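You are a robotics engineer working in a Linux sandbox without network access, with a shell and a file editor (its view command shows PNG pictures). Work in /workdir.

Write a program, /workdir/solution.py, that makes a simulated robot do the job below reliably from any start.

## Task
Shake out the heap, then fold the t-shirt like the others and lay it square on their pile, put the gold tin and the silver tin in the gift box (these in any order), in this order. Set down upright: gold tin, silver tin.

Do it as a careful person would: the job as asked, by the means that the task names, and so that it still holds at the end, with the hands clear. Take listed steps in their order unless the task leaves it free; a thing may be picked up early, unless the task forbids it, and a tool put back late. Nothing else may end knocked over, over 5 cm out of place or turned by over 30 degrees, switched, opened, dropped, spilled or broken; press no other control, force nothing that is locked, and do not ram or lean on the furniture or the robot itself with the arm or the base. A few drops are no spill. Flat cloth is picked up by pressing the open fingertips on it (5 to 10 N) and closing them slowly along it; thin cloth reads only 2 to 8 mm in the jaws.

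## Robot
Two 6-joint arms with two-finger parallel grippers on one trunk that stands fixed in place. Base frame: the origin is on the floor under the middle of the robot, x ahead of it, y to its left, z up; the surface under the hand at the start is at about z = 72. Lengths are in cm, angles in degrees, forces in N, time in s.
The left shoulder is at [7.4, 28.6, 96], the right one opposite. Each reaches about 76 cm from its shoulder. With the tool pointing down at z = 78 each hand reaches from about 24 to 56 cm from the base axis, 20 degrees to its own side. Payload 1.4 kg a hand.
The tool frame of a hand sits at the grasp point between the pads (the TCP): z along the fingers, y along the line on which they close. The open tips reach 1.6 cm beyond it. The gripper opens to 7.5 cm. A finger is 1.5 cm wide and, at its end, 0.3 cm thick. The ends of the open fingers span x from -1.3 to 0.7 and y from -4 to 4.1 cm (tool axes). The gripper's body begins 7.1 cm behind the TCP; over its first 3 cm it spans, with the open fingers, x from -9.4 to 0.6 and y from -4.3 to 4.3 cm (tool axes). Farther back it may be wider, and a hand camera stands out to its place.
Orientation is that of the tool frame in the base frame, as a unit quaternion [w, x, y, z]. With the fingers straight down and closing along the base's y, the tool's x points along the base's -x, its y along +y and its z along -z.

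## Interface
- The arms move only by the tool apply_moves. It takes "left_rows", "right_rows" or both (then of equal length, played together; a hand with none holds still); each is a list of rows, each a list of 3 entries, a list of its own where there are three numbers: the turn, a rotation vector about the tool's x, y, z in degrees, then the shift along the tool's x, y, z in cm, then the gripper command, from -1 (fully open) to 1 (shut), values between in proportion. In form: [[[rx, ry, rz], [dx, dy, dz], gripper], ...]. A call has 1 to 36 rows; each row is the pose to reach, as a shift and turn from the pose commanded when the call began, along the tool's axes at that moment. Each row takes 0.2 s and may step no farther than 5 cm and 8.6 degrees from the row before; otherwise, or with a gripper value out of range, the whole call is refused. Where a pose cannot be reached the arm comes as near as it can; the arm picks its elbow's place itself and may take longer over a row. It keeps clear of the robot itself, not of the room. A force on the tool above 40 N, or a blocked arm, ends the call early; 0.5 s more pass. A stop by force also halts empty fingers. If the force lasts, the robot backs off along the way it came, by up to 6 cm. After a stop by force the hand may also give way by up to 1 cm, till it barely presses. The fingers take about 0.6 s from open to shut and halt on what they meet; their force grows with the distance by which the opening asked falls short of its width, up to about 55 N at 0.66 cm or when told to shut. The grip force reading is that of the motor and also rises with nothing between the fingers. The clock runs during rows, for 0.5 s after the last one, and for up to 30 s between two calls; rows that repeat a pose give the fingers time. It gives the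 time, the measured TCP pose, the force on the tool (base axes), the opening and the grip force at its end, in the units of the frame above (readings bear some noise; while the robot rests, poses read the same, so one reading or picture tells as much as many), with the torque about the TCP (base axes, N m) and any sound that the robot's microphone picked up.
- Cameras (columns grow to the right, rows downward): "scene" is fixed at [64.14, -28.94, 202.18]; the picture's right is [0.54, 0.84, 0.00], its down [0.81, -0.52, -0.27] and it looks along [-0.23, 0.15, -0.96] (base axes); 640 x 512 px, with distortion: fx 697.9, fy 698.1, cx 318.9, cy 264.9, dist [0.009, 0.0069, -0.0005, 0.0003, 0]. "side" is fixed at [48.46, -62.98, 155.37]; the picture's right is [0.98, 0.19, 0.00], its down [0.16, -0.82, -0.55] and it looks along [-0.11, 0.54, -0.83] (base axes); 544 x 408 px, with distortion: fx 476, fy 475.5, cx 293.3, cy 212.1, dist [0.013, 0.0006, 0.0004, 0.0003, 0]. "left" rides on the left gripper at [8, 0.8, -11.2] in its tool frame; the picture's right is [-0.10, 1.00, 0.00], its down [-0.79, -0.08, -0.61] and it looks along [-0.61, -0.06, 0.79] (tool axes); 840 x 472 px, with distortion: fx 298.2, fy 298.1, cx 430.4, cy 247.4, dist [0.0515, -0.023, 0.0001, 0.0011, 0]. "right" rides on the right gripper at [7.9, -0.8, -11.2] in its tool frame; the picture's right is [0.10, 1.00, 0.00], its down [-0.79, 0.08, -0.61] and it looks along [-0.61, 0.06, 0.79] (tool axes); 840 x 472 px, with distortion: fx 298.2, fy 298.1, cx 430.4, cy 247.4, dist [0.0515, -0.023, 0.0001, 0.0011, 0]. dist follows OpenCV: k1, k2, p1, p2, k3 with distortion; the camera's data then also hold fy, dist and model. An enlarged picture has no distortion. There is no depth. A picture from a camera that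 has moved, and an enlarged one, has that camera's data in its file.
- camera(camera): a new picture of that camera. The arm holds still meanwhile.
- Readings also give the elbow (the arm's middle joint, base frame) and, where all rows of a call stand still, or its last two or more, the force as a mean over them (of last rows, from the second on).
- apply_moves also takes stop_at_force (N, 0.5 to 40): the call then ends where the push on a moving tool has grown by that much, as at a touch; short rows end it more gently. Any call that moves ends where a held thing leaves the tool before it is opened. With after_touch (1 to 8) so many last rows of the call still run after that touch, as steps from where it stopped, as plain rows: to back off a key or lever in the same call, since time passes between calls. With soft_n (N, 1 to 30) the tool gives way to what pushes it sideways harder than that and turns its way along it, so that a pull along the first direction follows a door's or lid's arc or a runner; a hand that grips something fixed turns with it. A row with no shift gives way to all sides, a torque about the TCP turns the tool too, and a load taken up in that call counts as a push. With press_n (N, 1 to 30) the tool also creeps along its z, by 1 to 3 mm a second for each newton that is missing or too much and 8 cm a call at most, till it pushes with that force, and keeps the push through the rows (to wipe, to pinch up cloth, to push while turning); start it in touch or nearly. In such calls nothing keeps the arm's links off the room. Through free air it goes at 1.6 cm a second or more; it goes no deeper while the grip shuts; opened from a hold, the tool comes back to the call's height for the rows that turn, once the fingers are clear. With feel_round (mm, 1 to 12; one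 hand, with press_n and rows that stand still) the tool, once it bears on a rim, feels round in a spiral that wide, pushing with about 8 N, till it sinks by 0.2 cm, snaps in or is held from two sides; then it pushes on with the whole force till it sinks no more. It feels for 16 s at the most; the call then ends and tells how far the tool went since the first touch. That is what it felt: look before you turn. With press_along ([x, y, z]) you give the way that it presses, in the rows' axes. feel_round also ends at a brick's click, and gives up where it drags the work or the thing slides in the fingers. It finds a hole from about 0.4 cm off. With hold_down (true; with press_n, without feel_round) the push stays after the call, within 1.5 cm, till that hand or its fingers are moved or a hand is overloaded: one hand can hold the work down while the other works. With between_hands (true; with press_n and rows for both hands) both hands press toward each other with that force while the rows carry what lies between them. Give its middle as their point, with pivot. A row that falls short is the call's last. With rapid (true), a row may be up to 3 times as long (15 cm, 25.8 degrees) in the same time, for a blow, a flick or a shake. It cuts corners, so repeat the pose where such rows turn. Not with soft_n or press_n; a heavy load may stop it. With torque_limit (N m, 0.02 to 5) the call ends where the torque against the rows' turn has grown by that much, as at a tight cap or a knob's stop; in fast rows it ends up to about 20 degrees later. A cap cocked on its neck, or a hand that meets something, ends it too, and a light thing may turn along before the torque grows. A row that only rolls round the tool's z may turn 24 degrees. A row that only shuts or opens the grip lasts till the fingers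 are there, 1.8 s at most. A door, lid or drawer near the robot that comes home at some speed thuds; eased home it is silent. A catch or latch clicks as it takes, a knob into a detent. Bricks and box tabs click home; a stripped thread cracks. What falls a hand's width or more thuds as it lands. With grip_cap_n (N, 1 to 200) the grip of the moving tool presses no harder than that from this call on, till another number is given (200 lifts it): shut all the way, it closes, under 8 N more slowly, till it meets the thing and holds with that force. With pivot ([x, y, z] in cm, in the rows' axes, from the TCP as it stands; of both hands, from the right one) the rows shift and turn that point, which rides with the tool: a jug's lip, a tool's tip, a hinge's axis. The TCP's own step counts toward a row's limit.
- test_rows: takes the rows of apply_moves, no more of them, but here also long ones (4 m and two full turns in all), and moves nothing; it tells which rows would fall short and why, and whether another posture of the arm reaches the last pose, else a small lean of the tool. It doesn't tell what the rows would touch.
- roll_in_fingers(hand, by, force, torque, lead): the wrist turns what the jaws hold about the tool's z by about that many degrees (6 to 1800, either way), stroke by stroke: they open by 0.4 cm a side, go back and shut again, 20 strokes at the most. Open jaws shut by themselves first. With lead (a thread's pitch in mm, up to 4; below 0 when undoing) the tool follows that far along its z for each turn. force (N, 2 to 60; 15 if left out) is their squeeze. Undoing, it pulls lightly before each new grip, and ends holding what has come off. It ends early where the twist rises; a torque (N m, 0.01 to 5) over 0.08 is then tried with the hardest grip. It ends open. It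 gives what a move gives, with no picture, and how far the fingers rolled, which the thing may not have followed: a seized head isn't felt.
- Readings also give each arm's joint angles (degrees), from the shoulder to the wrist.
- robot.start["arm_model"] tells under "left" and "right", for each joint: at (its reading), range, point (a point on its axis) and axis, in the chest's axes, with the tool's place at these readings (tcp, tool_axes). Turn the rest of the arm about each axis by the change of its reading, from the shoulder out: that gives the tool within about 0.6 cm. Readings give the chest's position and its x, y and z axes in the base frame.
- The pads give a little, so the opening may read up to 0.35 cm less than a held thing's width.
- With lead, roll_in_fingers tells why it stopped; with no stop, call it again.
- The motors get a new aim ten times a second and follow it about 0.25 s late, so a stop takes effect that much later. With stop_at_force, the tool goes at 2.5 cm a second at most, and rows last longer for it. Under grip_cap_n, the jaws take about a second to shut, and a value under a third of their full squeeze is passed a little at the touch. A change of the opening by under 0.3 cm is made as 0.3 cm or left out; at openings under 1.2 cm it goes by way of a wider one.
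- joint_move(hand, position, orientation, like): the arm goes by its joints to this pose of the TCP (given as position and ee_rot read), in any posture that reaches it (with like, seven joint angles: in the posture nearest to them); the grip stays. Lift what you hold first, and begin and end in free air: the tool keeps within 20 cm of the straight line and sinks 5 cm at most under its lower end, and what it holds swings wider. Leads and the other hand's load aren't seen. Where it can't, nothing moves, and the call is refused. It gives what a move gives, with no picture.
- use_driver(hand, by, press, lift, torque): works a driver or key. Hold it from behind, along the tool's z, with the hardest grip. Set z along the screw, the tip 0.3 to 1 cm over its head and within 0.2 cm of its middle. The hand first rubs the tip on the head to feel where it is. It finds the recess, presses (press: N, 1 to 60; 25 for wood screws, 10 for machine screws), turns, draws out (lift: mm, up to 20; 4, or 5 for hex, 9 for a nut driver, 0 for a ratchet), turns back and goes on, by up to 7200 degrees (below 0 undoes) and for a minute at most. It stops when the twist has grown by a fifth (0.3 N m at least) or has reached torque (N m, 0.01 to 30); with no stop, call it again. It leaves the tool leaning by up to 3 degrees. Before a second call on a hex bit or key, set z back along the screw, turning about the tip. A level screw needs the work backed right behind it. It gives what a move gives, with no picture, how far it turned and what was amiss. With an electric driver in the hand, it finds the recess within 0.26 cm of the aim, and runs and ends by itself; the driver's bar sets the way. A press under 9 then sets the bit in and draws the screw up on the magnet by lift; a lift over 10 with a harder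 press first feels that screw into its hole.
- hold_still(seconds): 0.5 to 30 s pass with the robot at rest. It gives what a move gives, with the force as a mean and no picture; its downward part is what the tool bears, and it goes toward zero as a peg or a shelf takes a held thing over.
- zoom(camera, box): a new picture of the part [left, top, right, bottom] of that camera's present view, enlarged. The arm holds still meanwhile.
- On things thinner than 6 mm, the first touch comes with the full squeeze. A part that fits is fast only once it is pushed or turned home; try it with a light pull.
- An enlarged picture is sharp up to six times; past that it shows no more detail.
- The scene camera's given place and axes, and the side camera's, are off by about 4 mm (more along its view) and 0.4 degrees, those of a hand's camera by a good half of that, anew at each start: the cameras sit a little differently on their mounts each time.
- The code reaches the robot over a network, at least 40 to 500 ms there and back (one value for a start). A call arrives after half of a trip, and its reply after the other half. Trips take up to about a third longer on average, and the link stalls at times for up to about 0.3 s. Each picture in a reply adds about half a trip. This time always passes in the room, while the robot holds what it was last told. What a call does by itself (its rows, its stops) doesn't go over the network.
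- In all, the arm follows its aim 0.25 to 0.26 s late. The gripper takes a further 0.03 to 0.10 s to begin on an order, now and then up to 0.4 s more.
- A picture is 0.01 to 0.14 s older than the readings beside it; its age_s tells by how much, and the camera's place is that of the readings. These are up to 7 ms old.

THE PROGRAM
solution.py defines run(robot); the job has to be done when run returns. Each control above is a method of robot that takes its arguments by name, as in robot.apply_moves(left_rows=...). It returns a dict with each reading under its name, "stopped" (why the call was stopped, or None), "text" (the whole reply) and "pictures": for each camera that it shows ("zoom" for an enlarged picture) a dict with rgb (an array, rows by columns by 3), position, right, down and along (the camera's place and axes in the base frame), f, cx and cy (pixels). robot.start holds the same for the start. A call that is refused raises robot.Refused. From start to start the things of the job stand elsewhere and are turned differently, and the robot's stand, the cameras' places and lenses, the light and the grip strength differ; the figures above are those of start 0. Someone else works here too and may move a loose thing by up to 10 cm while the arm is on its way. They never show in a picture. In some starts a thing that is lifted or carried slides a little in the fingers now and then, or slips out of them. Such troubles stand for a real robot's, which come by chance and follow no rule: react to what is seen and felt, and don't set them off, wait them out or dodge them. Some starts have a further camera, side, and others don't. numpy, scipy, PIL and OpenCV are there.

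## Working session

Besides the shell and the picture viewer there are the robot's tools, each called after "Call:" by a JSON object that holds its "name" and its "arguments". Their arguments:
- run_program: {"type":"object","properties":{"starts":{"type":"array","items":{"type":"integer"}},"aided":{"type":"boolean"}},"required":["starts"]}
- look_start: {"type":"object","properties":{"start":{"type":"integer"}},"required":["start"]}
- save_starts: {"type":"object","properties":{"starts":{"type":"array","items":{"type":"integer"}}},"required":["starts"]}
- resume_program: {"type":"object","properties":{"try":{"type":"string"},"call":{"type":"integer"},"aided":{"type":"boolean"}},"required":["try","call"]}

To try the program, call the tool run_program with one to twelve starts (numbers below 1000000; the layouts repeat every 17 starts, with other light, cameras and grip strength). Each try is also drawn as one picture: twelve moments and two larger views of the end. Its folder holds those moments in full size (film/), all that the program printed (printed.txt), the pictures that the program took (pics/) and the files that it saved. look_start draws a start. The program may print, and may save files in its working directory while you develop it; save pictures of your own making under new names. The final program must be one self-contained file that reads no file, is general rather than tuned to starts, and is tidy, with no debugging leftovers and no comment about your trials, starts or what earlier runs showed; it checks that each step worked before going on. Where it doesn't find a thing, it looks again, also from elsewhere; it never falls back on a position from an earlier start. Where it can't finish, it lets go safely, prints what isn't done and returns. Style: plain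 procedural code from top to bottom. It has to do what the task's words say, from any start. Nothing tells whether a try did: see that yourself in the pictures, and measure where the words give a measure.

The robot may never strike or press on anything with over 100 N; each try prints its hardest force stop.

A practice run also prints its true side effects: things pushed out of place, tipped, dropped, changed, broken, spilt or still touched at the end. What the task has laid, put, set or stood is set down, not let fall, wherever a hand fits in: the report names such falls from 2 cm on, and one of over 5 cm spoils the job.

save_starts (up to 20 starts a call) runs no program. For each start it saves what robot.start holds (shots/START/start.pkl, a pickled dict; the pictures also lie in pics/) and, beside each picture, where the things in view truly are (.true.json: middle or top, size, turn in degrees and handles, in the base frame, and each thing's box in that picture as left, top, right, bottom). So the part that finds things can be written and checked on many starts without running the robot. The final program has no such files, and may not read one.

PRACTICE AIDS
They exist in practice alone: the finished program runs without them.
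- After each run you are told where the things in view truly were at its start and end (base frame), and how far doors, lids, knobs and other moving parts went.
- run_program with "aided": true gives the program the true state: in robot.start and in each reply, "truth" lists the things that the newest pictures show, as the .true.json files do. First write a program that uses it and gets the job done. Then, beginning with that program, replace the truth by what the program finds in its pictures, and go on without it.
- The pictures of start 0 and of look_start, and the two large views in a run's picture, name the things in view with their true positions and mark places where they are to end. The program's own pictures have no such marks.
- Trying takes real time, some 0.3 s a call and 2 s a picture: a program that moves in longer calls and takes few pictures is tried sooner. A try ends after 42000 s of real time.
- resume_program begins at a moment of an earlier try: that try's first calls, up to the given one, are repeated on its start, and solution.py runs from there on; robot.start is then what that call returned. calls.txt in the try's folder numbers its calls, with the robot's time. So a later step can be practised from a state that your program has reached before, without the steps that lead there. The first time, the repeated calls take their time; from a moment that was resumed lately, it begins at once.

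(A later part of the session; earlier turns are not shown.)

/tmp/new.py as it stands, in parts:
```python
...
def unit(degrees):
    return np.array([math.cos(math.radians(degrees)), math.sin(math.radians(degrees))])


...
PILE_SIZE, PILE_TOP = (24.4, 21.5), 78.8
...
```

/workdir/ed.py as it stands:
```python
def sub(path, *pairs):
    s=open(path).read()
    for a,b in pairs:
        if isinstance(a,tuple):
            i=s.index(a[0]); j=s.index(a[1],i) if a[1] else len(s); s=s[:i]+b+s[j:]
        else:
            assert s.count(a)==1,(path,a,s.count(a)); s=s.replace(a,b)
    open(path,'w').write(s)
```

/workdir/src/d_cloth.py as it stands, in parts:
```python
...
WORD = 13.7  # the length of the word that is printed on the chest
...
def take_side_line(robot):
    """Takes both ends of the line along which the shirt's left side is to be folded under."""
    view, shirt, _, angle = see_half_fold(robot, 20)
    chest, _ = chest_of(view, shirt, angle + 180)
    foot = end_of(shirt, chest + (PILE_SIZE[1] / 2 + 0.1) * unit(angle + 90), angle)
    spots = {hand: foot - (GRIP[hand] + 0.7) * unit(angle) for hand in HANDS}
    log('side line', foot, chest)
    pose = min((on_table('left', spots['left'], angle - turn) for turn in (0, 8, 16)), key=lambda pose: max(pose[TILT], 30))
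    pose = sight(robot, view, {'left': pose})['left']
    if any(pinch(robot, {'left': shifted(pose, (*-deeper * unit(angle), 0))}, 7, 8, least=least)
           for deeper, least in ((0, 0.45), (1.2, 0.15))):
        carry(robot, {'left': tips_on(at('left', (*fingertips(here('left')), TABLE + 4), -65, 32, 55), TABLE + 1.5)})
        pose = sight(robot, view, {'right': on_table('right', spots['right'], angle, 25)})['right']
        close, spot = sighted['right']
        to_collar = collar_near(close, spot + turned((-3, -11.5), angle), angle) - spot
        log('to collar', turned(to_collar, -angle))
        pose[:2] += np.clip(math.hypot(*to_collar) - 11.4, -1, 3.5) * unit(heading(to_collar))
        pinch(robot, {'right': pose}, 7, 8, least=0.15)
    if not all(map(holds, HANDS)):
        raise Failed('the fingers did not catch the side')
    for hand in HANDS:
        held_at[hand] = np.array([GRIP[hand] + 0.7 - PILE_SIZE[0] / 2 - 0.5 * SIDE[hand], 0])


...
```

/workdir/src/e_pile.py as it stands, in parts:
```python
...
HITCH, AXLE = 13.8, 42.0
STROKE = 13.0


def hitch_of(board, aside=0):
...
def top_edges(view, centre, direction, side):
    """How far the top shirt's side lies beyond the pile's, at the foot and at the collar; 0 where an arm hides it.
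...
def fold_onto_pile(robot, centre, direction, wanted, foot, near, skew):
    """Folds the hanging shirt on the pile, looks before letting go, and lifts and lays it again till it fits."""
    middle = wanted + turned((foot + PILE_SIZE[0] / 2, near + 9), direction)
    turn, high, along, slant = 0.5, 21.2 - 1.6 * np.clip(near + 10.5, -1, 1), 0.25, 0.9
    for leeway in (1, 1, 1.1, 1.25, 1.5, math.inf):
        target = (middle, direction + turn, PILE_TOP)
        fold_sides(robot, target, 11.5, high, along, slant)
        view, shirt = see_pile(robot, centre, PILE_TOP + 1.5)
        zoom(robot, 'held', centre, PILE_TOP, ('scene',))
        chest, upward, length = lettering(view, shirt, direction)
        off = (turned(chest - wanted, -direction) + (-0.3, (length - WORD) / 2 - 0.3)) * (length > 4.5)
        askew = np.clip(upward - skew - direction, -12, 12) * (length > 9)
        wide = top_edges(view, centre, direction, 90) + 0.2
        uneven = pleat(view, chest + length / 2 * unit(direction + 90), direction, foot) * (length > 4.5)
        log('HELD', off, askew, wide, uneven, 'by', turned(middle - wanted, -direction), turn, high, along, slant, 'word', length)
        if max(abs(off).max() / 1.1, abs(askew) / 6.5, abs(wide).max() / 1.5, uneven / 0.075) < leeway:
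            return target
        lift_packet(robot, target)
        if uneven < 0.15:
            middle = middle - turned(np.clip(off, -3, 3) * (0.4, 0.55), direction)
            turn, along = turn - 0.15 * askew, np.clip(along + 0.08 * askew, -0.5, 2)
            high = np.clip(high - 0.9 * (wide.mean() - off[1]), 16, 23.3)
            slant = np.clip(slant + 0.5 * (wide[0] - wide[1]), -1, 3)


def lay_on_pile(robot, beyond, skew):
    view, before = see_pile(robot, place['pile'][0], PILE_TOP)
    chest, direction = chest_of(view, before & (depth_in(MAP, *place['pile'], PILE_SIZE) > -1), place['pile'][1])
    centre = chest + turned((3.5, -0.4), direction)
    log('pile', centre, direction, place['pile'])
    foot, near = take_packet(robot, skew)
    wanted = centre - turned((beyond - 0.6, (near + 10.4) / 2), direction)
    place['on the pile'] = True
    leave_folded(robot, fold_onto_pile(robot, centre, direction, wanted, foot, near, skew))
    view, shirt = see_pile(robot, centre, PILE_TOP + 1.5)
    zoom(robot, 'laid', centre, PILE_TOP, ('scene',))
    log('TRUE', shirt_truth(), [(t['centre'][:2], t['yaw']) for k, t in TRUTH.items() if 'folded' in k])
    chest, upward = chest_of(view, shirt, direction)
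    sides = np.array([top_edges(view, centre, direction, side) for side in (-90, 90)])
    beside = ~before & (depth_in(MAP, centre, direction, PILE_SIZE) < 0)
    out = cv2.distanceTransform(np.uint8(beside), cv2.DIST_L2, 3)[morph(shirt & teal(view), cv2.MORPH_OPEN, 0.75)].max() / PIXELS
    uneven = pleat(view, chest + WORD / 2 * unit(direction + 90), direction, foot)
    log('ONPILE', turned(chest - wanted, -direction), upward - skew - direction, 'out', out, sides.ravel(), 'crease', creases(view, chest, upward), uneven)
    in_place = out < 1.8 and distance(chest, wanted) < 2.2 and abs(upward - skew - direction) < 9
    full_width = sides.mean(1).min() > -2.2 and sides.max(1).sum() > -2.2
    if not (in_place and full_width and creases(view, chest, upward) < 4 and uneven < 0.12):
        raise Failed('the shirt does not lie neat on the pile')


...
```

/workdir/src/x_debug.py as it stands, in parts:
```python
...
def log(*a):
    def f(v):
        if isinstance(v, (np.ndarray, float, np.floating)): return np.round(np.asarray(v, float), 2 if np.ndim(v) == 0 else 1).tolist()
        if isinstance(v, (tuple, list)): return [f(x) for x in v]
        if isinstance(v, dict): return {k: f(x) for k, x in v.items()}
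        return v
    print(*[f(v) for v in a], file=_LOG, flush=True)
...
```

View /workdir/tmp/m.png

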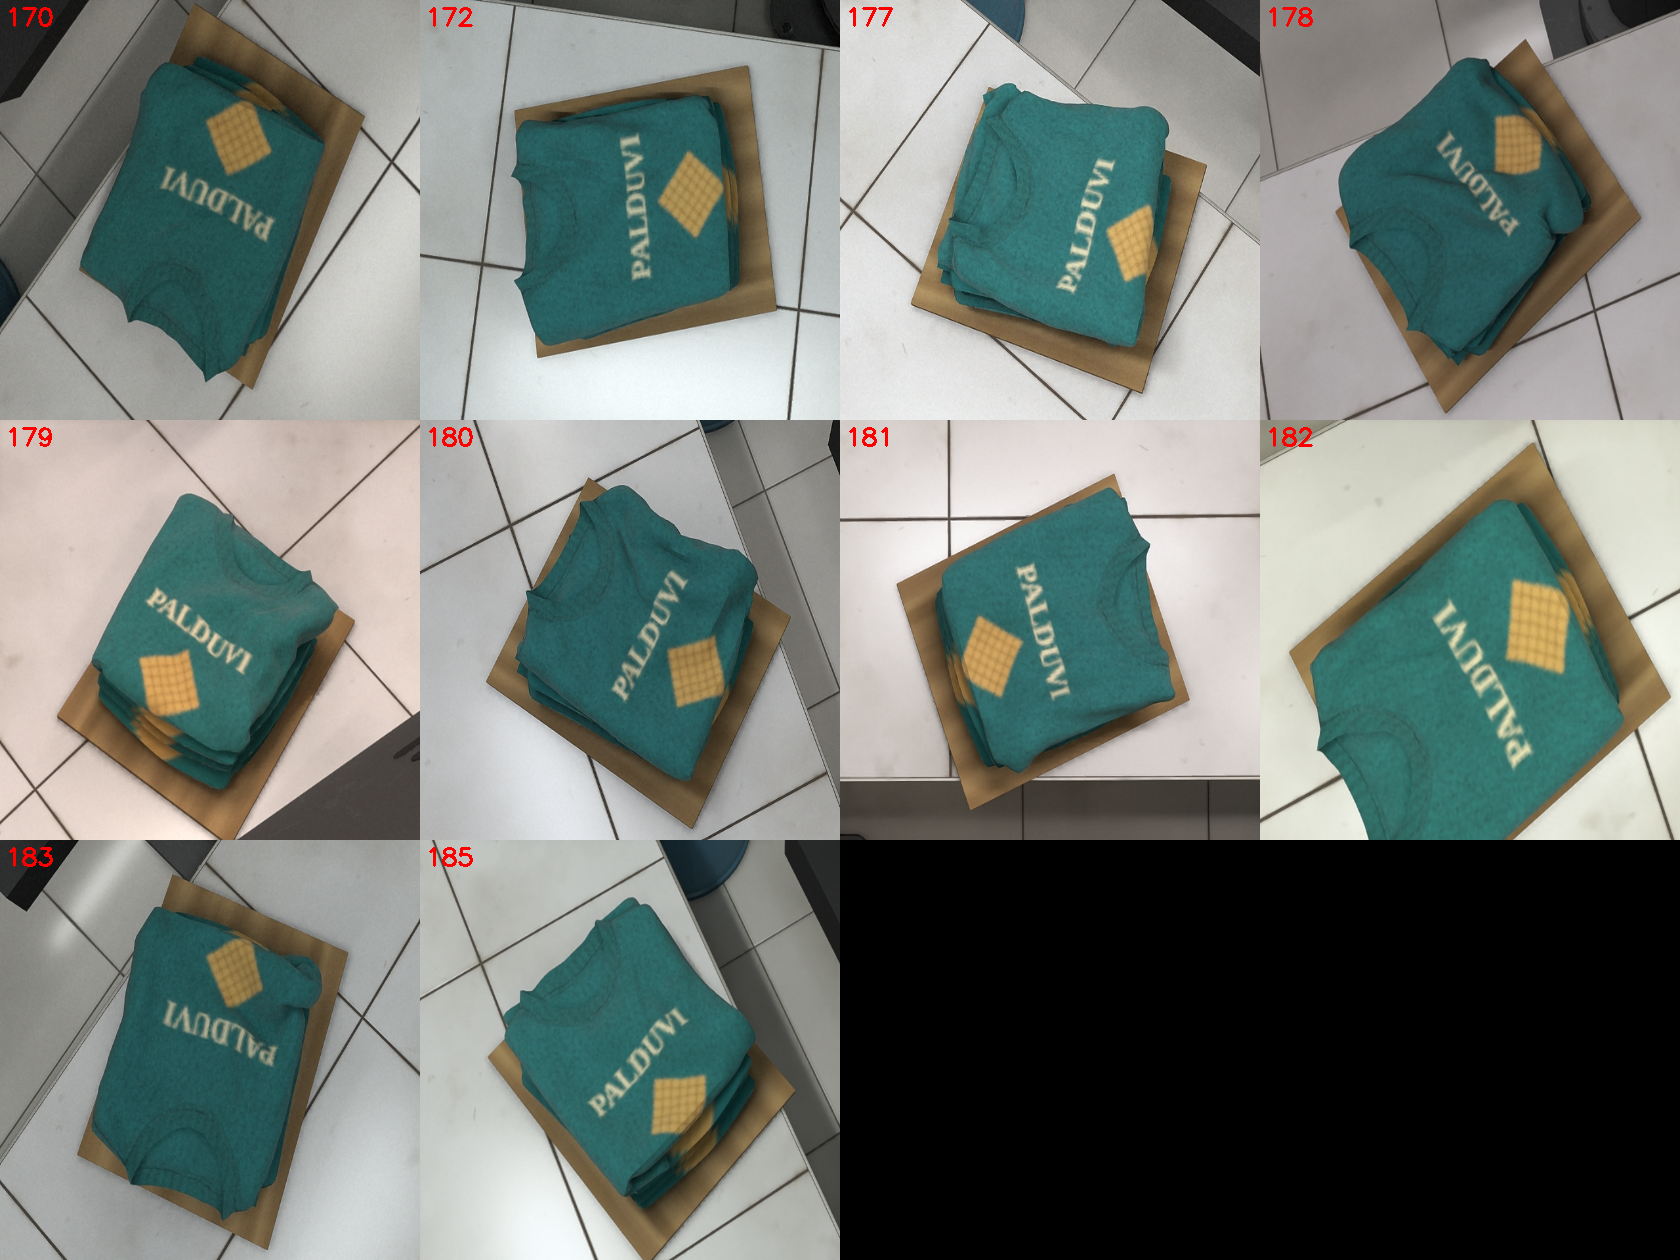

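```bash
cd /workdir && cat > tmp/tw.py <<'EOF'
import glob,re
for f in sorted(glob.glob('/workdir/runs/06[89]_start*/log.txt')+glob.glob('/workdir/runs/07*_start*/log.txt')):
    L=open(f).read().split('\n')
    for i,l in enumerate(L):
        if l.startswith('take packet'):
            p=[x for x in L[i:] if 'pinch' in x and ' l ' in x][1]; q=[x for x in L[i:] if 'pinch' in x and ' r ' in x][1]
            print(f.split('/')[3],[x for x in L[:i] if x.startswith('pile [')][-1][:26],l[12:],'pick',re.search(r' l (\S+)',p).group(1),p[-5:],q[-5:])
        if l.startswith('HELD'):
            fs=[x for x in L[:i] if 'fold_sides' in x][-3:]
            print('     ',' '.join(re.search(r' l (\S+)',x).group(1).split(',',3)[3]+' F'+re.search(r'F(\S+)',x).group(1) for x in fs),l[5:l.index('by')])
EOF
python3 tmp/tw.py; python3 - <<'EOF'
import glob,cv2,numpy as np
ims=[]
for s,ks in ((177,(0,3,4)),(178,(0,2,6,7,8,10)),(183,(0,1,2,3)),(180,(0,1))):
    fs=sorted(glob.glob('/workdir/runs/070_start%s/z_*_scene.png'%s))
    for k in ks:
        im=cv2.resize(cv2.imread(fs[k]),(330,330)); cv2.putText(im,'%d '%s+fs[k].split('/')[-1][2:10],(5,20),0,.6,(0,0,255),2); ims.append(im)
cv2.imwrite('/workdir/tmp/m.png',np.vstack([np.hstack(ims[i:i+5]) for i in range(0,15,5)]))
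EOF
```

```text
068_start147 pile [49.5, -35.4] -66.29  -10.94 {'left': -12.13, 'right': -11.25} pick 45.6,6.1,76.3,-106,25,0 w0.62 w0.62
      -62,76,-5 F-2,3,-2 -55,76,-12 F-3,2,-0 -62,52,-5 F0,3,-1 [1.2, 1.6] -6.74 [1.0, 1.0] 0.13 
      -62,75,-3 F1,-3,1 -55,72,-11 F-2,1,-1 -62,50,-3 F-1,1,-1 [0.0, 0.7] -1.94 [0.4, 0.2] 0.02 
069_start154 pile [42.6, -31.5] -70.39  -9.56 {'left': -11.12, 'right': -12.25} pick 40.8,12.1,76.3,-104,25,0 w0.52 w0.64
      -64,62,-7 F-0,1,-1 -55,58,-16 F-2,3,-2 -64,38,-7 F2,-2,0 [1.4, 1.3] -0.0 [1.7, 1.2] 0.03 
      -65,59,-6 F-1,2,-3 -55,56,-16 F-2,2,-1 -65,38,-6 F1,-3,-0 [0.6, 0.8] -0.0 [1.7, 1.2] 0.02 
      -65,60,-6 F1,-1,1 -55,55,-16 F-3,3,-2 -65,38,-6 F1,-2,0 [0.7, 0.3] -0.0 [1.4, 0.2] 0.02 
069_start156 pile [42.9, -33.3] -74.91  -10.06 {'left': -10.75, 'right': -10.75} pick 41.4,10.5,76.2,-106,25,0 w0.73 w0.46
      -64,63,-11 F1,-2,-1 -55,63,-20 F1,-2,1 -64,38,-11 F0,-1,-1 [-0.1, 0.2] 0.37 [0.2, 0.4] 0.02 
069_start157 pile [43.4, -37.5] -71.68  -9.31 {'left': -11.62, 'right': -11.75} pick 40.9,5.4,76.3,-107,25,0 w0.70 w0.70
      -66,73,-6 F-1,4,-1 -55,73,-17 F-0,-0,1 -66,48,-6 F0,-2,1 [2.0, 1.0] -12.0 [-1.0, -0.6] 0.09 
      -67,72,-4 F-1,2,-1 -55,67,-15 F1,-1,0 -67,46,-4 F0,1,0 [1.0, 0.6] -10.25 [-1.0, 0.2] 0.03 
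      -67,71,-2 F-0,-0,-0 -55,65,-14 F-2,1,-0 -67,46,-2 F-1,3,1 [-0.1, 0.2] -5.17 [-1.3, 0.4] 0.03 
069_start158 pile [44.0, -31.7] -62.06  -10.0 {'left': -11.0, 'right': -10.38} pick 41.5,11.0,76.1,-114,34,0 w0.70 w0.73
      -64,64,2 F-1,2,-1 -55,57,-8 F-2,2,-1 -64,38,1 F-1,0,1 [-0.6, 1.4] 0.47 [1.2, 0.4] 0.12 
      -65,66,2 F-0,-1,1 -55,57,-8 F-1,1,-1 -64,40,2 F1,-1,-0 [-0.1, 0.9] -2.08 [1.0, -0.6] 0.08 
      -65,64,3 F-1,1,-2 -55,57,-7 F-0,1,-0 -65,39,3 F-1,2,0 [-0.1, 0.6] -7.97 [0.7, 0.2] 0.12 
      -65,64,4 F-0,2,-2 -55,55,-6 F-2,3,-2 -65,39,4 F-1,4,1 [-0.6, -0.0] -3.07 [0.2, -0.3] 0.06 
069_start159 pile [43.8, -36.9] -63.57  -9.38 {'left': -10.87, 'right': -10.25} pick 41.1,6.2,76.3,-107,25,0 w0.73 w0.78
      -67,71,3 F0,1,-1 -55,63,-9 F-1,-0,-0 -66,46,2 F0,0,-1 [1.7, -1.2] -0.0 [-0.0, -0.0] 0.03 
      -67,70,2 F0,-3,1 -55,61,-9 F-1,-0,-0 -66,44,2 F-1,2,0 [1.0, -0.4] -4.04 [0.4, -0.0] 0.03 
069_start167 pile [43.6, -36.3] -73.86  -9.56 {'left': -10.75, 'right': -9.5} pick 41.4,7.5,76.3,-107,25,0 w0.81 w0.72
      -65,69,-9 F0,-1,-1 -55,68,-19 F-2,3,-1 -65,44,-10 F1,-3,-0 [0.9, 0.9] -2.15 [0.4, 0.4] 0.02 
070_start170 pile [40.9, -36.3] -75.88  -10.31 {'left': -11.62, 'right': -11.75} pick 41.1,5.9,76.3,-106,25,0 w0.70 w0.74
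      -67,67,-8 F-1,2,-2 -55,65,-20 F-1,-0,-1 -67,41,-8 F1,-0,0 [-0.6, 1.4] -1.1 [0.2, 0.2] 0.02 
      -68,67,-8 F1,-2,1 -55,66,-20 F0,-1,-1 -68,41,-8 F-1,2,0 [-1.4, 0.3] 4.26 [-0.3, 0.2] 0.02 
      -68,68,-8 F0,1,-1 -55,68,-21 F-0,1,0 -68,44,-8 F2,-3,0 [-0.5, 0.7] -1.9 [-0.6, 0.2] 0.02 
070_start172 pile [42.7, -30.5] -73.63  -10.19 {'left': -10.0, 'right': -10.25} pick 40.9,11.9,76.3,-107,25,0 w0.62 w0.62
      -64,58,-9 F-0,1,-1 -55,54,-18 F1,-0,0 -63,38,-10 F1,-2,-1 [0.4, 0.4] -4.99 [0.2, 0.4] 0.01 
070_start177 pile [41.4, -36.8] -71.92  -7.69 {'left': -12.12, 'right': -10.63} pick 44.0,7.1,76.3,-116,25,0 w0.73 w0.39
      -67,66,-5 F-0,2,-2 -55,62,-16 F-2,1,-1 -67,40,-5 F-1,5,0 [-1.4, -0.4] 4.65 [-1.6, -0.0] 0.17 
      -67,66,-5 F0,-0,-2 -55,62,-16 F-2,1,-1 -67,40,-5 F-1,1,1 [-2.7, -0.5] 11.1 [-1.6, -1.3] 0.08 
      -66,68,-7 F0,-2,-1 -55,69,-18 F1,-2,-1 -66,42,-7 F0,-0,-0 [-1.3, 0.4] 6.15 [-0.6, 0.2] 0.07 
      -66,69,-8 F-0,0,-2 -55,72,-19 F0,-1,-0 -66,43,-8 F-1,2,0 [-0.7, 0.8] 4.18 [0.4, 0.2] 0.03 
070_start178 pile [41.6, -34.8] -69.34  -10.12 {'left': -12.13, 'right': -10.75} pick 39.3,6.6,76.3,-103,25,0 w0.66 w0.43
      -66,68,-3 F-0,1,-2 -55,61,-14 F-2,3,-1 -66,40,-3 F-1,2,-0 [-1.3, 1.0] 0.02 [1.4, 0.7] 0.07 
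      -67,67,-2 F-0,2,-2 -55,62,-14 F-2,1,-1 -67,42,-2 F-1,1,0 [-0.8, -0.3] -0.23 [0.2, -0.8] 0.16 
      -67,67,-2 F-1,1,-2 -55,62,-14 F-2,1,-2 -67,42,-2 F-1,4,0 [-0.5, 0.1] -2.01 [1.0, 0.2] 0.19 
      -67,67,-2 F-1,2,-2 -55,62,-14 F-1,1,0 -67,42,-2 F1,-1,-2 [-0.7, 0.1] -2.71 [1.2, -0.0] 0.19 
      -67,67,-2 F0,0,-2 -55,62,-14 F-2,0,-1 -67,42,-2 F-0,1,0 [-0.6, 0.1] -0.5 [0.7, -0.0] 0.16 
      -67,67,-2 F0,0,-2 -55,62,-14 F-2,2,-1 -67,42,-2 F-1,2,0 [-0.7, -0.3] -0.81 [-0.3, -0.3] 0.06 
070_start178 pile [41.4, -35.6] -67.89  -9.25 {'left': -11.25, 'right': -11.62} pick 38.9,7.3,76.3,-101,25,0 w0.66 w0.74
      -66,69,-1 F-0,1,-2 -55,63,-12 F0,-1,-0 -66,43,-1 F-2,3,-0 [-1.7, 1.4] -1.52 [1.4, 1.2] 0.03 
      -67,70,-0 F2,-6,1 -55,64,-12 F1,-2,1 -67,45,-0 F0,2,1 [-0.6, -0.0] 5.48 [0.7, 0.4] 0.08 
      -67,70,-1 F0,-1,-2 -55,65,-13 F-1,3,-1 -67,45,-1 F-2,2,0 [0.1, -0.4] -1.72 [-0.0, -0.0] 0.16 
      -67,70,-1 F0,-1,-2 -55,65,-13 F-1,2,-2 -67,45,-1 F-1,4,0 [0.2, -0.0] -3.13 [-0.0, 0.2] 0.19 
      -67,70,-1 F-1,0,-2 -55,65,-13 F-2,1,-2 -67,45,-1 F0,-0,0 [0.2, 0.4] -2.59 [-1.3, 0.4] 0.2 
      -67,70,-1 F0,-0,-2 -55,65,-13 F-1,0,-1 -67,45,-1 F-0,2,0 [0.2, 0.1] -4.5 [-0.8, -0.0] 0.33 
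070_start179 pile [41.3, -34.7] -74.42  -9.38 {'left': -11.63, 'right': -12.25} pick 41.0,10.4,76.1,-109,34,0 w0.58 w0.84
      -67,65,-7 F-0,3,-1 -55,62,-19 F-3,4,-2 -67,38,-7 F-1,2,1 [-0.0, -0.0] 0.0 [0.2, 0.7] 0.0 
070_start180 pile [44.8, -36.2] -53.16  -10.19 {'left': -11.87, 'right': -11.0} pick 41.4,7.3,76.3,-108,25,0 w0.48 w0.73
      -67,76,14 F-1,2,-1 -55,60,2 F0,-1,1 -67,51,14 F-0,0,0 [-1.1, 0.2] 3.49 [0.4, -0.6] 0.07 
070_start181 pile [47.5, -37.2] -68.03  -9.62 {'left': -11.62, 'right': -11.0} pick 43.3,5.2,76.3,-104,25,0 w0.78 w0.44
      -64,77,-4 F-1,1,-1 -55,75,-13 F3,-4,1 -63,53,-4 F-2,2,-0 [0.7, 0.7] -1.62 [1.4, 1.2] 0.08 
      -64,76,-3 F-0,0,-2 -55,72,-12 F-1,-1,-1 -64,52,-4 F-1,0,-0 [0.8, 0.4] 0.14 [0.4, 0.2] 0.06 
070_start182 pile [42.8, -32.8] -78.19  -10.19 {'left': -10.38, 'right': -10.88} pick 41.1,11.5,76.2,-107,30,0 w0.67 w0.74
      -64,62,-14 F-0,2,-1 -55,62,-23 F-1,1,-0 -63,38,-15 F1,-2,-0 [0.2, 1.1] -4.64 [0.4, 0.2] 0.02 
      -64,61,-13 F0,0,-2 -55,60,-22 F-2,1,-1 -64,38,-13 F0,-0,-0 [-0.0, 0.6] -3.09 [0.4, 0.2] 0.02 
070_start183 pile [44.2, -37.7] -70.97  -9.06 {'left': -11.87, 'right': -11.37} pick 42.0,4.7,76.3,-108,25,0 w0.66 w0.73
      -66,75,-4 F1,-0,-1 -55,72,-15 F-2,1,-0 -66,50,-4 F1,-2,0 [0.2, -0.1] 4.3 [0.2, 0.2] 0.06 
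070_start183 pile [44.0, -39.7] -71.43  -9.5 {'left': -12.63, 'right': -12.25} pick 41.0,5.5,76.3,-104,25,0 w0.52 w0.62
      -67,77,-4 F0,-1,-1 -55,75,-16 F2,-3,-0 -67,53,-4 F-1,2,-1 [-0.1, -0.7] 1.74 [-1.6, -1.0] 0.06 
      -67,77,-4 F1,-1,-1 -55,76,-16 F2,-3,-0 -67,53,-4 F1,-3,0 [-0.2, -0.4] 2.78 [-0.0, 0.2] 0.17 
      -67,77,-4 F2,-5,-1 -55,76,-16 F1,-3,0 -67,53,-4 F-1,2,-1 [-0.3, -0.5] 0.97 [0.4, 1.4] 0.13 
      -67,78,-4 F1,-0,-2 -55,76,-16 F1,-2,-0 -67,53,-5 F1,-2,-0 [-0.4, -0.4] 4.8 [-1.0, -0.6] 0.14 
      -67,78,-5 F0,-2,-0 -55,79,-17 F1,-2,-1 -66,54,-6 F2,-2,-0 [0.2, 0.1] 0.94 [-0.6, -0.6] 0.2 
      -67,78,-5 F1,0,-2 -55,79,-17 F-2,2,-0 -66,54,-6 F1,-1,-1 [0.0, -0.4] 1.82 [-0.8, -0.0] 0.22 
070_start185 pile [42.7, -33.7] -73.11  -9.19 {'left': -12.0, 'right': -11.5} pick 42.2,8.3,76.3,-109,25,0 w0.80 w0.72
      -65,65,-8 F-1,1,-1 -55,63,-18 F-2,4,-2 -65,39,-8 F-0,-0,1 [-0.2, 0.9] 9.83 [1.2, 1.4] 0.02 
      -65,65,-9 F-0,-0,-2 -55,65,-19 F-3,3,-2 -65,39,-9 F1,-1,0 [-0.5, 0.5] 6.96 [1.0, 0.2] 0.04 
      -65,65,-10 F-1,1,-2 -55,67,-20 F-0,-0,0 -65,39,-10 F0,1,1 [-0.0, 0.3] 3.65 [1.0, 0.4] 0.02 
```

View /workdir/tmp/m.png

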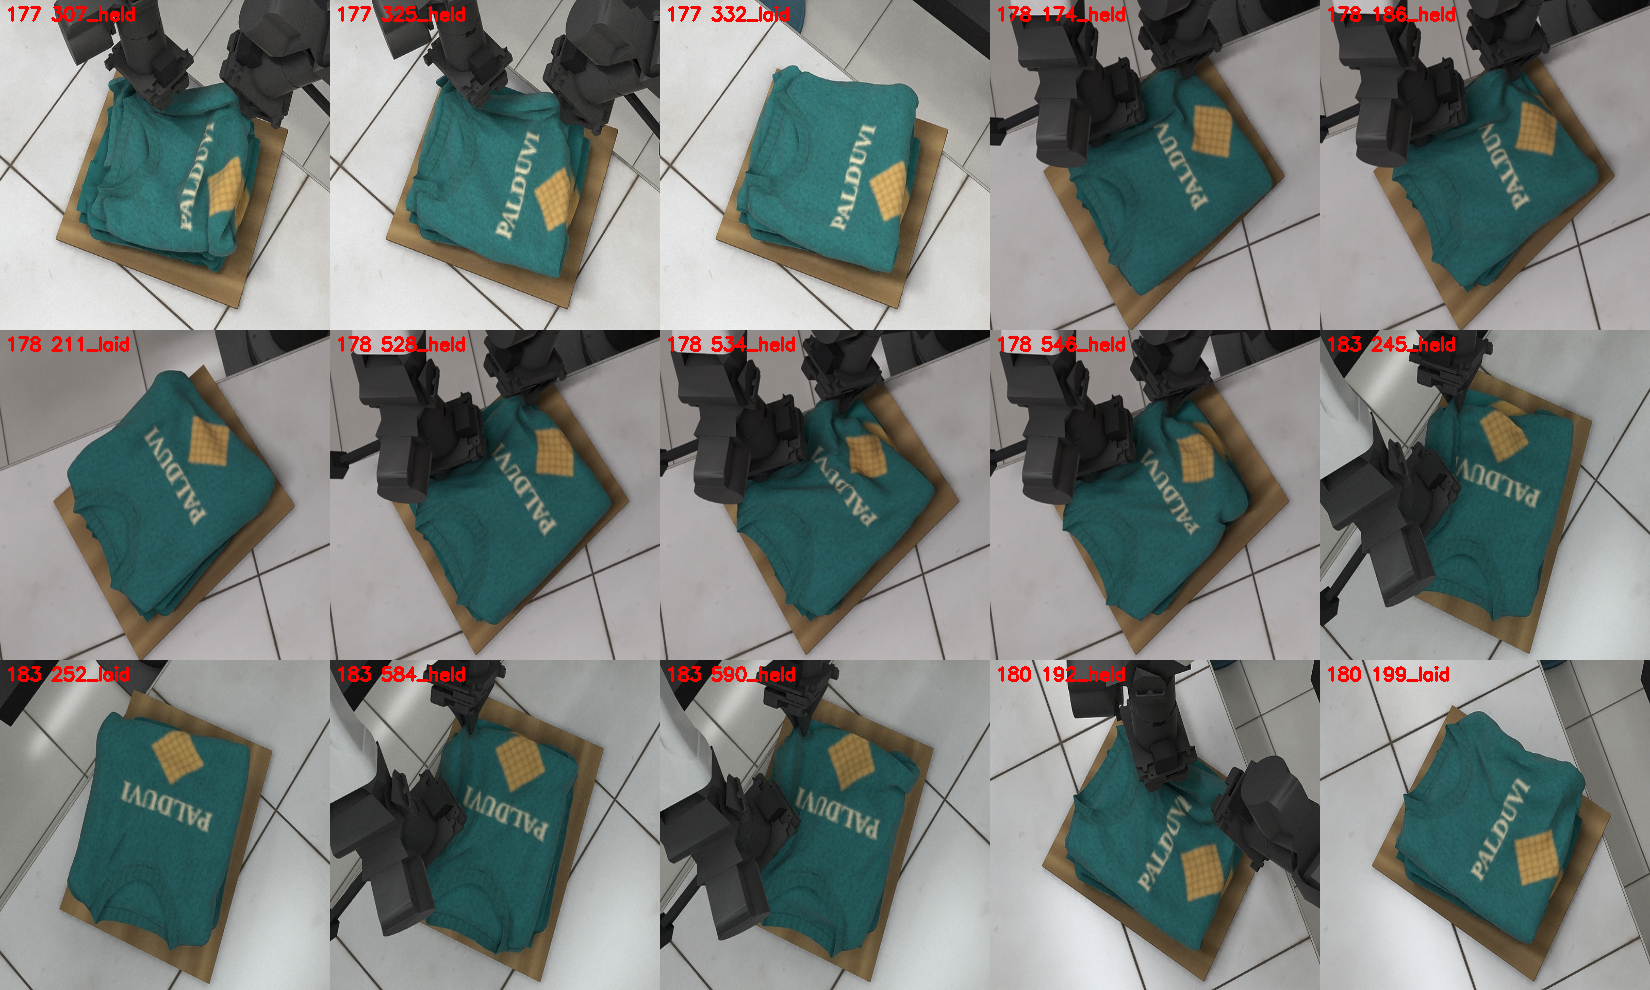

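```bash
cd /workdir && python3 - <<'EOF'
from ed import sub
sub('/workdir/src/e_pile.py',
("near + 9), direction)","near + 9.1), direction)"),
("-1, 1), 0.25, 0.9","-1, 1), 0.4, 0.9"),
("(length - WORD) / 2 - 0.3))","(length - WORD) / 2 - DRAWN))"),
("top_edges(view, centre, direction, 90) + 0.2","top_edges(view, centre, direction, 90) + 0.4 - DRAWN"),
("max(abs(off).max() / 1.1,","max(abs(off / (1.4, 1.1)).max(),"),
("(beyond - 0.6, (near + 10.4) / 2)","(beyond - 0.6, 0.6 * (near + 10.2))"),
("STROKE = 13.0\n","STROKE = 13.0\nDRAWN = 1.0  # how far the fingers draw the laid shirt along as they leave it\n"))
sub('/workdir/src/d_cloth.py',
("math.hypot(*to_collar) - 11.4,","math.hypot(*to_collar) - 11.2,"),
("chest + (PILE_SIZE[1] / 2 + 0.1) * unit(angle + 90)","chest + (PILE_SIZE[1] / 2 - 0.4) * unit(angle + 90)"))
EOF
grep -h -B6 -A5 'was not found' runs/070_start1{78,83}/log.txt | cut -c1-170; python3 - <<'EOF'
import re,cv2,numpy as np,glob
ims=[]
for s in (178,183):
    L=open(f'/workdir/runs/070_start{s}/log.txt').read().split('\n')
    i=[k for k,l in enumerate(L) if 'shirt was not found' in l][0]
    k=sum(1 for l in L[:i] if re.match(r'\d+ \S+ scene$',l) and 'zoom' not in l)
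    nz=1 if any('zoom<' in l for l in L[:i]) else 0
    fs=sorted(glob.glob(f'/workdir/runs/070_start{s}/pics/*_scene.png')); print(fs[0],fs[k+nz])
    ims.append(cv2.resize(cv2.imread(fs[k+nz if fs[0].endswith('000_scene.png') else k+nz-1]),(640,512)))
cv2.imwrite('/workdir/tmp/m.png',np.hstack(ims))
EOF
```

```text
311 carry<pull_taut t=597/4339 l 46.5,-1.0,123.0,-37,68,25 e-1.5,-1.5,-0.5 3° F0,-4,-2 w0.35 | r 46.5,-33.0,123.0,-4,56,16 e0.4,1.6,-0.6 5° F-1,5,-3 w0.39
spread 28.95 8.4
312 carry<open_out t=599/4353 l 46.5,-0.7,123.0,-37,68,25 e-1.0,-0.5,1.5 6° F1,-7,-0 w0.35 | r 46.5,-33.3,123.0,-5,56,17 e-0.0,1.7,0.5 8° F-1,6,-0 w0.39
313 shake<spread t=601/4364 l 46.5,-0.7,123.0,-37,68,25 e-0.6,-0.5,1.1 6° F-0,-6,-2 w0.35 | r 46.5,-33.3,123.0,-5,56,17 e-0.0,1.7,-0.0 9° F0,7,-0 w0.39
314 carry<spread t=605/4396 l 25.0,-0.7,90.0,-58,-6,46 e2.2,-3.3,0.5 14° F-1,-8,-0 w0.35 | r 25.0,-33.3,90.0,-10,-12,22 e0.4,-0.1,0.5 9° F2,8,1 w0.39
315 see_shirt<spread scene
TROUBLE the shirt was not found
316 lower<take_far_corners t=607/4410 l 34.8,-3.0,76.0,-49,0,37 e0.1,0.9,0.2 11° F-1,-7,1 w0.35 | r 34.8,-31.0,76.0,-2,0,14 e-0.5,-0.3,-0.2 8° F-2,6,1 w0.39
317 let_go<take_far_corners t=608/4419 l 34.9,-2.1,76.5,-49,0,37 e-0.1,3.8,-0.4 3° F1,-0,-0 w2.96
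318 let_go<take_far_corners t=609/4427 l 34.7,1.7,86.1,-49,0,37 e-0.9,0.9,-1.5 1° F-1,-0,-1 w2.96
319 park<take_far_corners t=612/4444 l 26.0,42.0,100.0,31,6,0 e-0.3,-0.0,0.5 1° F-1,-1,0 w2.96
320 carry<draw_out t=616/4465 r 42.0,-15.5,131.0,22,74,0 e0.4,-1.0,-1.0 2° F-0,-1,-3 w0.39
--
61 carry<pull_taut t=127/941 l 46.5,1.6,123.0,-35,66,23 e-0.6,-1.3,0.2 6° F-1,-5,-5 w0.34 | r 46.5,-35.6,123.0,-8,56,20 e-0.0,1.5,0.5 9° F0,8,-1 w0.31
spread 34.36 13.1
62 carry<open_out t=129/965 l 46.5,-0.7,123.0,-37,68,25 e0.0,0.6,0.8 5° F1,-6,1 w0.34 | r 46.5,-33.3,123.0,-5,56,17 e-0.2,-0.8,0.8 7° F0,7,1 w0.30
63 shake<spread t=131/986 l 46.5,-0.7,123.0,-37,68,25 e0.5,0.4,0.3 6° F-1,-5,-1 w0.34 | r 46.5,-33.3,123.0,-5,56,17 e0.2,-0.9,-0.2 7° F-0,6,0 w0.29
64 carry<spread t=135/1040 l 25.0,-0.7,90.0,-58,-6,46 e1.3,-0.4,1.2 8° F-0,-4,-0 w0.34 | r 25.0,-33.3,90.0,-10,-12,22 e-0.2,-1.2,0.5 5° F1,3,-1 w0.27
65 see_shirt<spread scene
TROUBLE the shirt was not found
66 lower<take_far_corners t=137/1073 l 36.8,-2.3,76.0,-46,0,34 e-0.7,1.5,0.0 4° F-2,0,1 w0.33 | r 36.8,-31.7,76.0,-3,0,15 e-0.8,-0.9,0.0 3° F-1,1,0 w0.18
67 let_go<take_far_corners t=138/1085 l 36.0,-0.8,76.3,-46,0,34 e0.3,1.0,-0.3 1° F-1,0,0 w3.03
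68 let_go<take_far_corners t=139/1100 l 36.3,0.2,86.0,-46,0,34 e-0.3,0.4,-1.1 1° F0,0,-0 w3.03
69 park<take_far_corners t=142/1138 l 26.0,42.0,100.0,31,6,0 e0.3,0.0,0.6 1° F-1,-1,-1 w3.03
70 carry<draw_out t=146/1176 r 42.8,-15.0,131.0,22,74,0 e0.3,-0.7,-1.2 2° F0,-0,-1 w0.18
/workdir/runs/070_start178/pics/000_scene.png /workdir/runs/070_start178/pics/350_scene.png
/workdir/runs/070_start183/pics/000_scene.png /workdir/runs/070_start183/pics/083_scene.png
```

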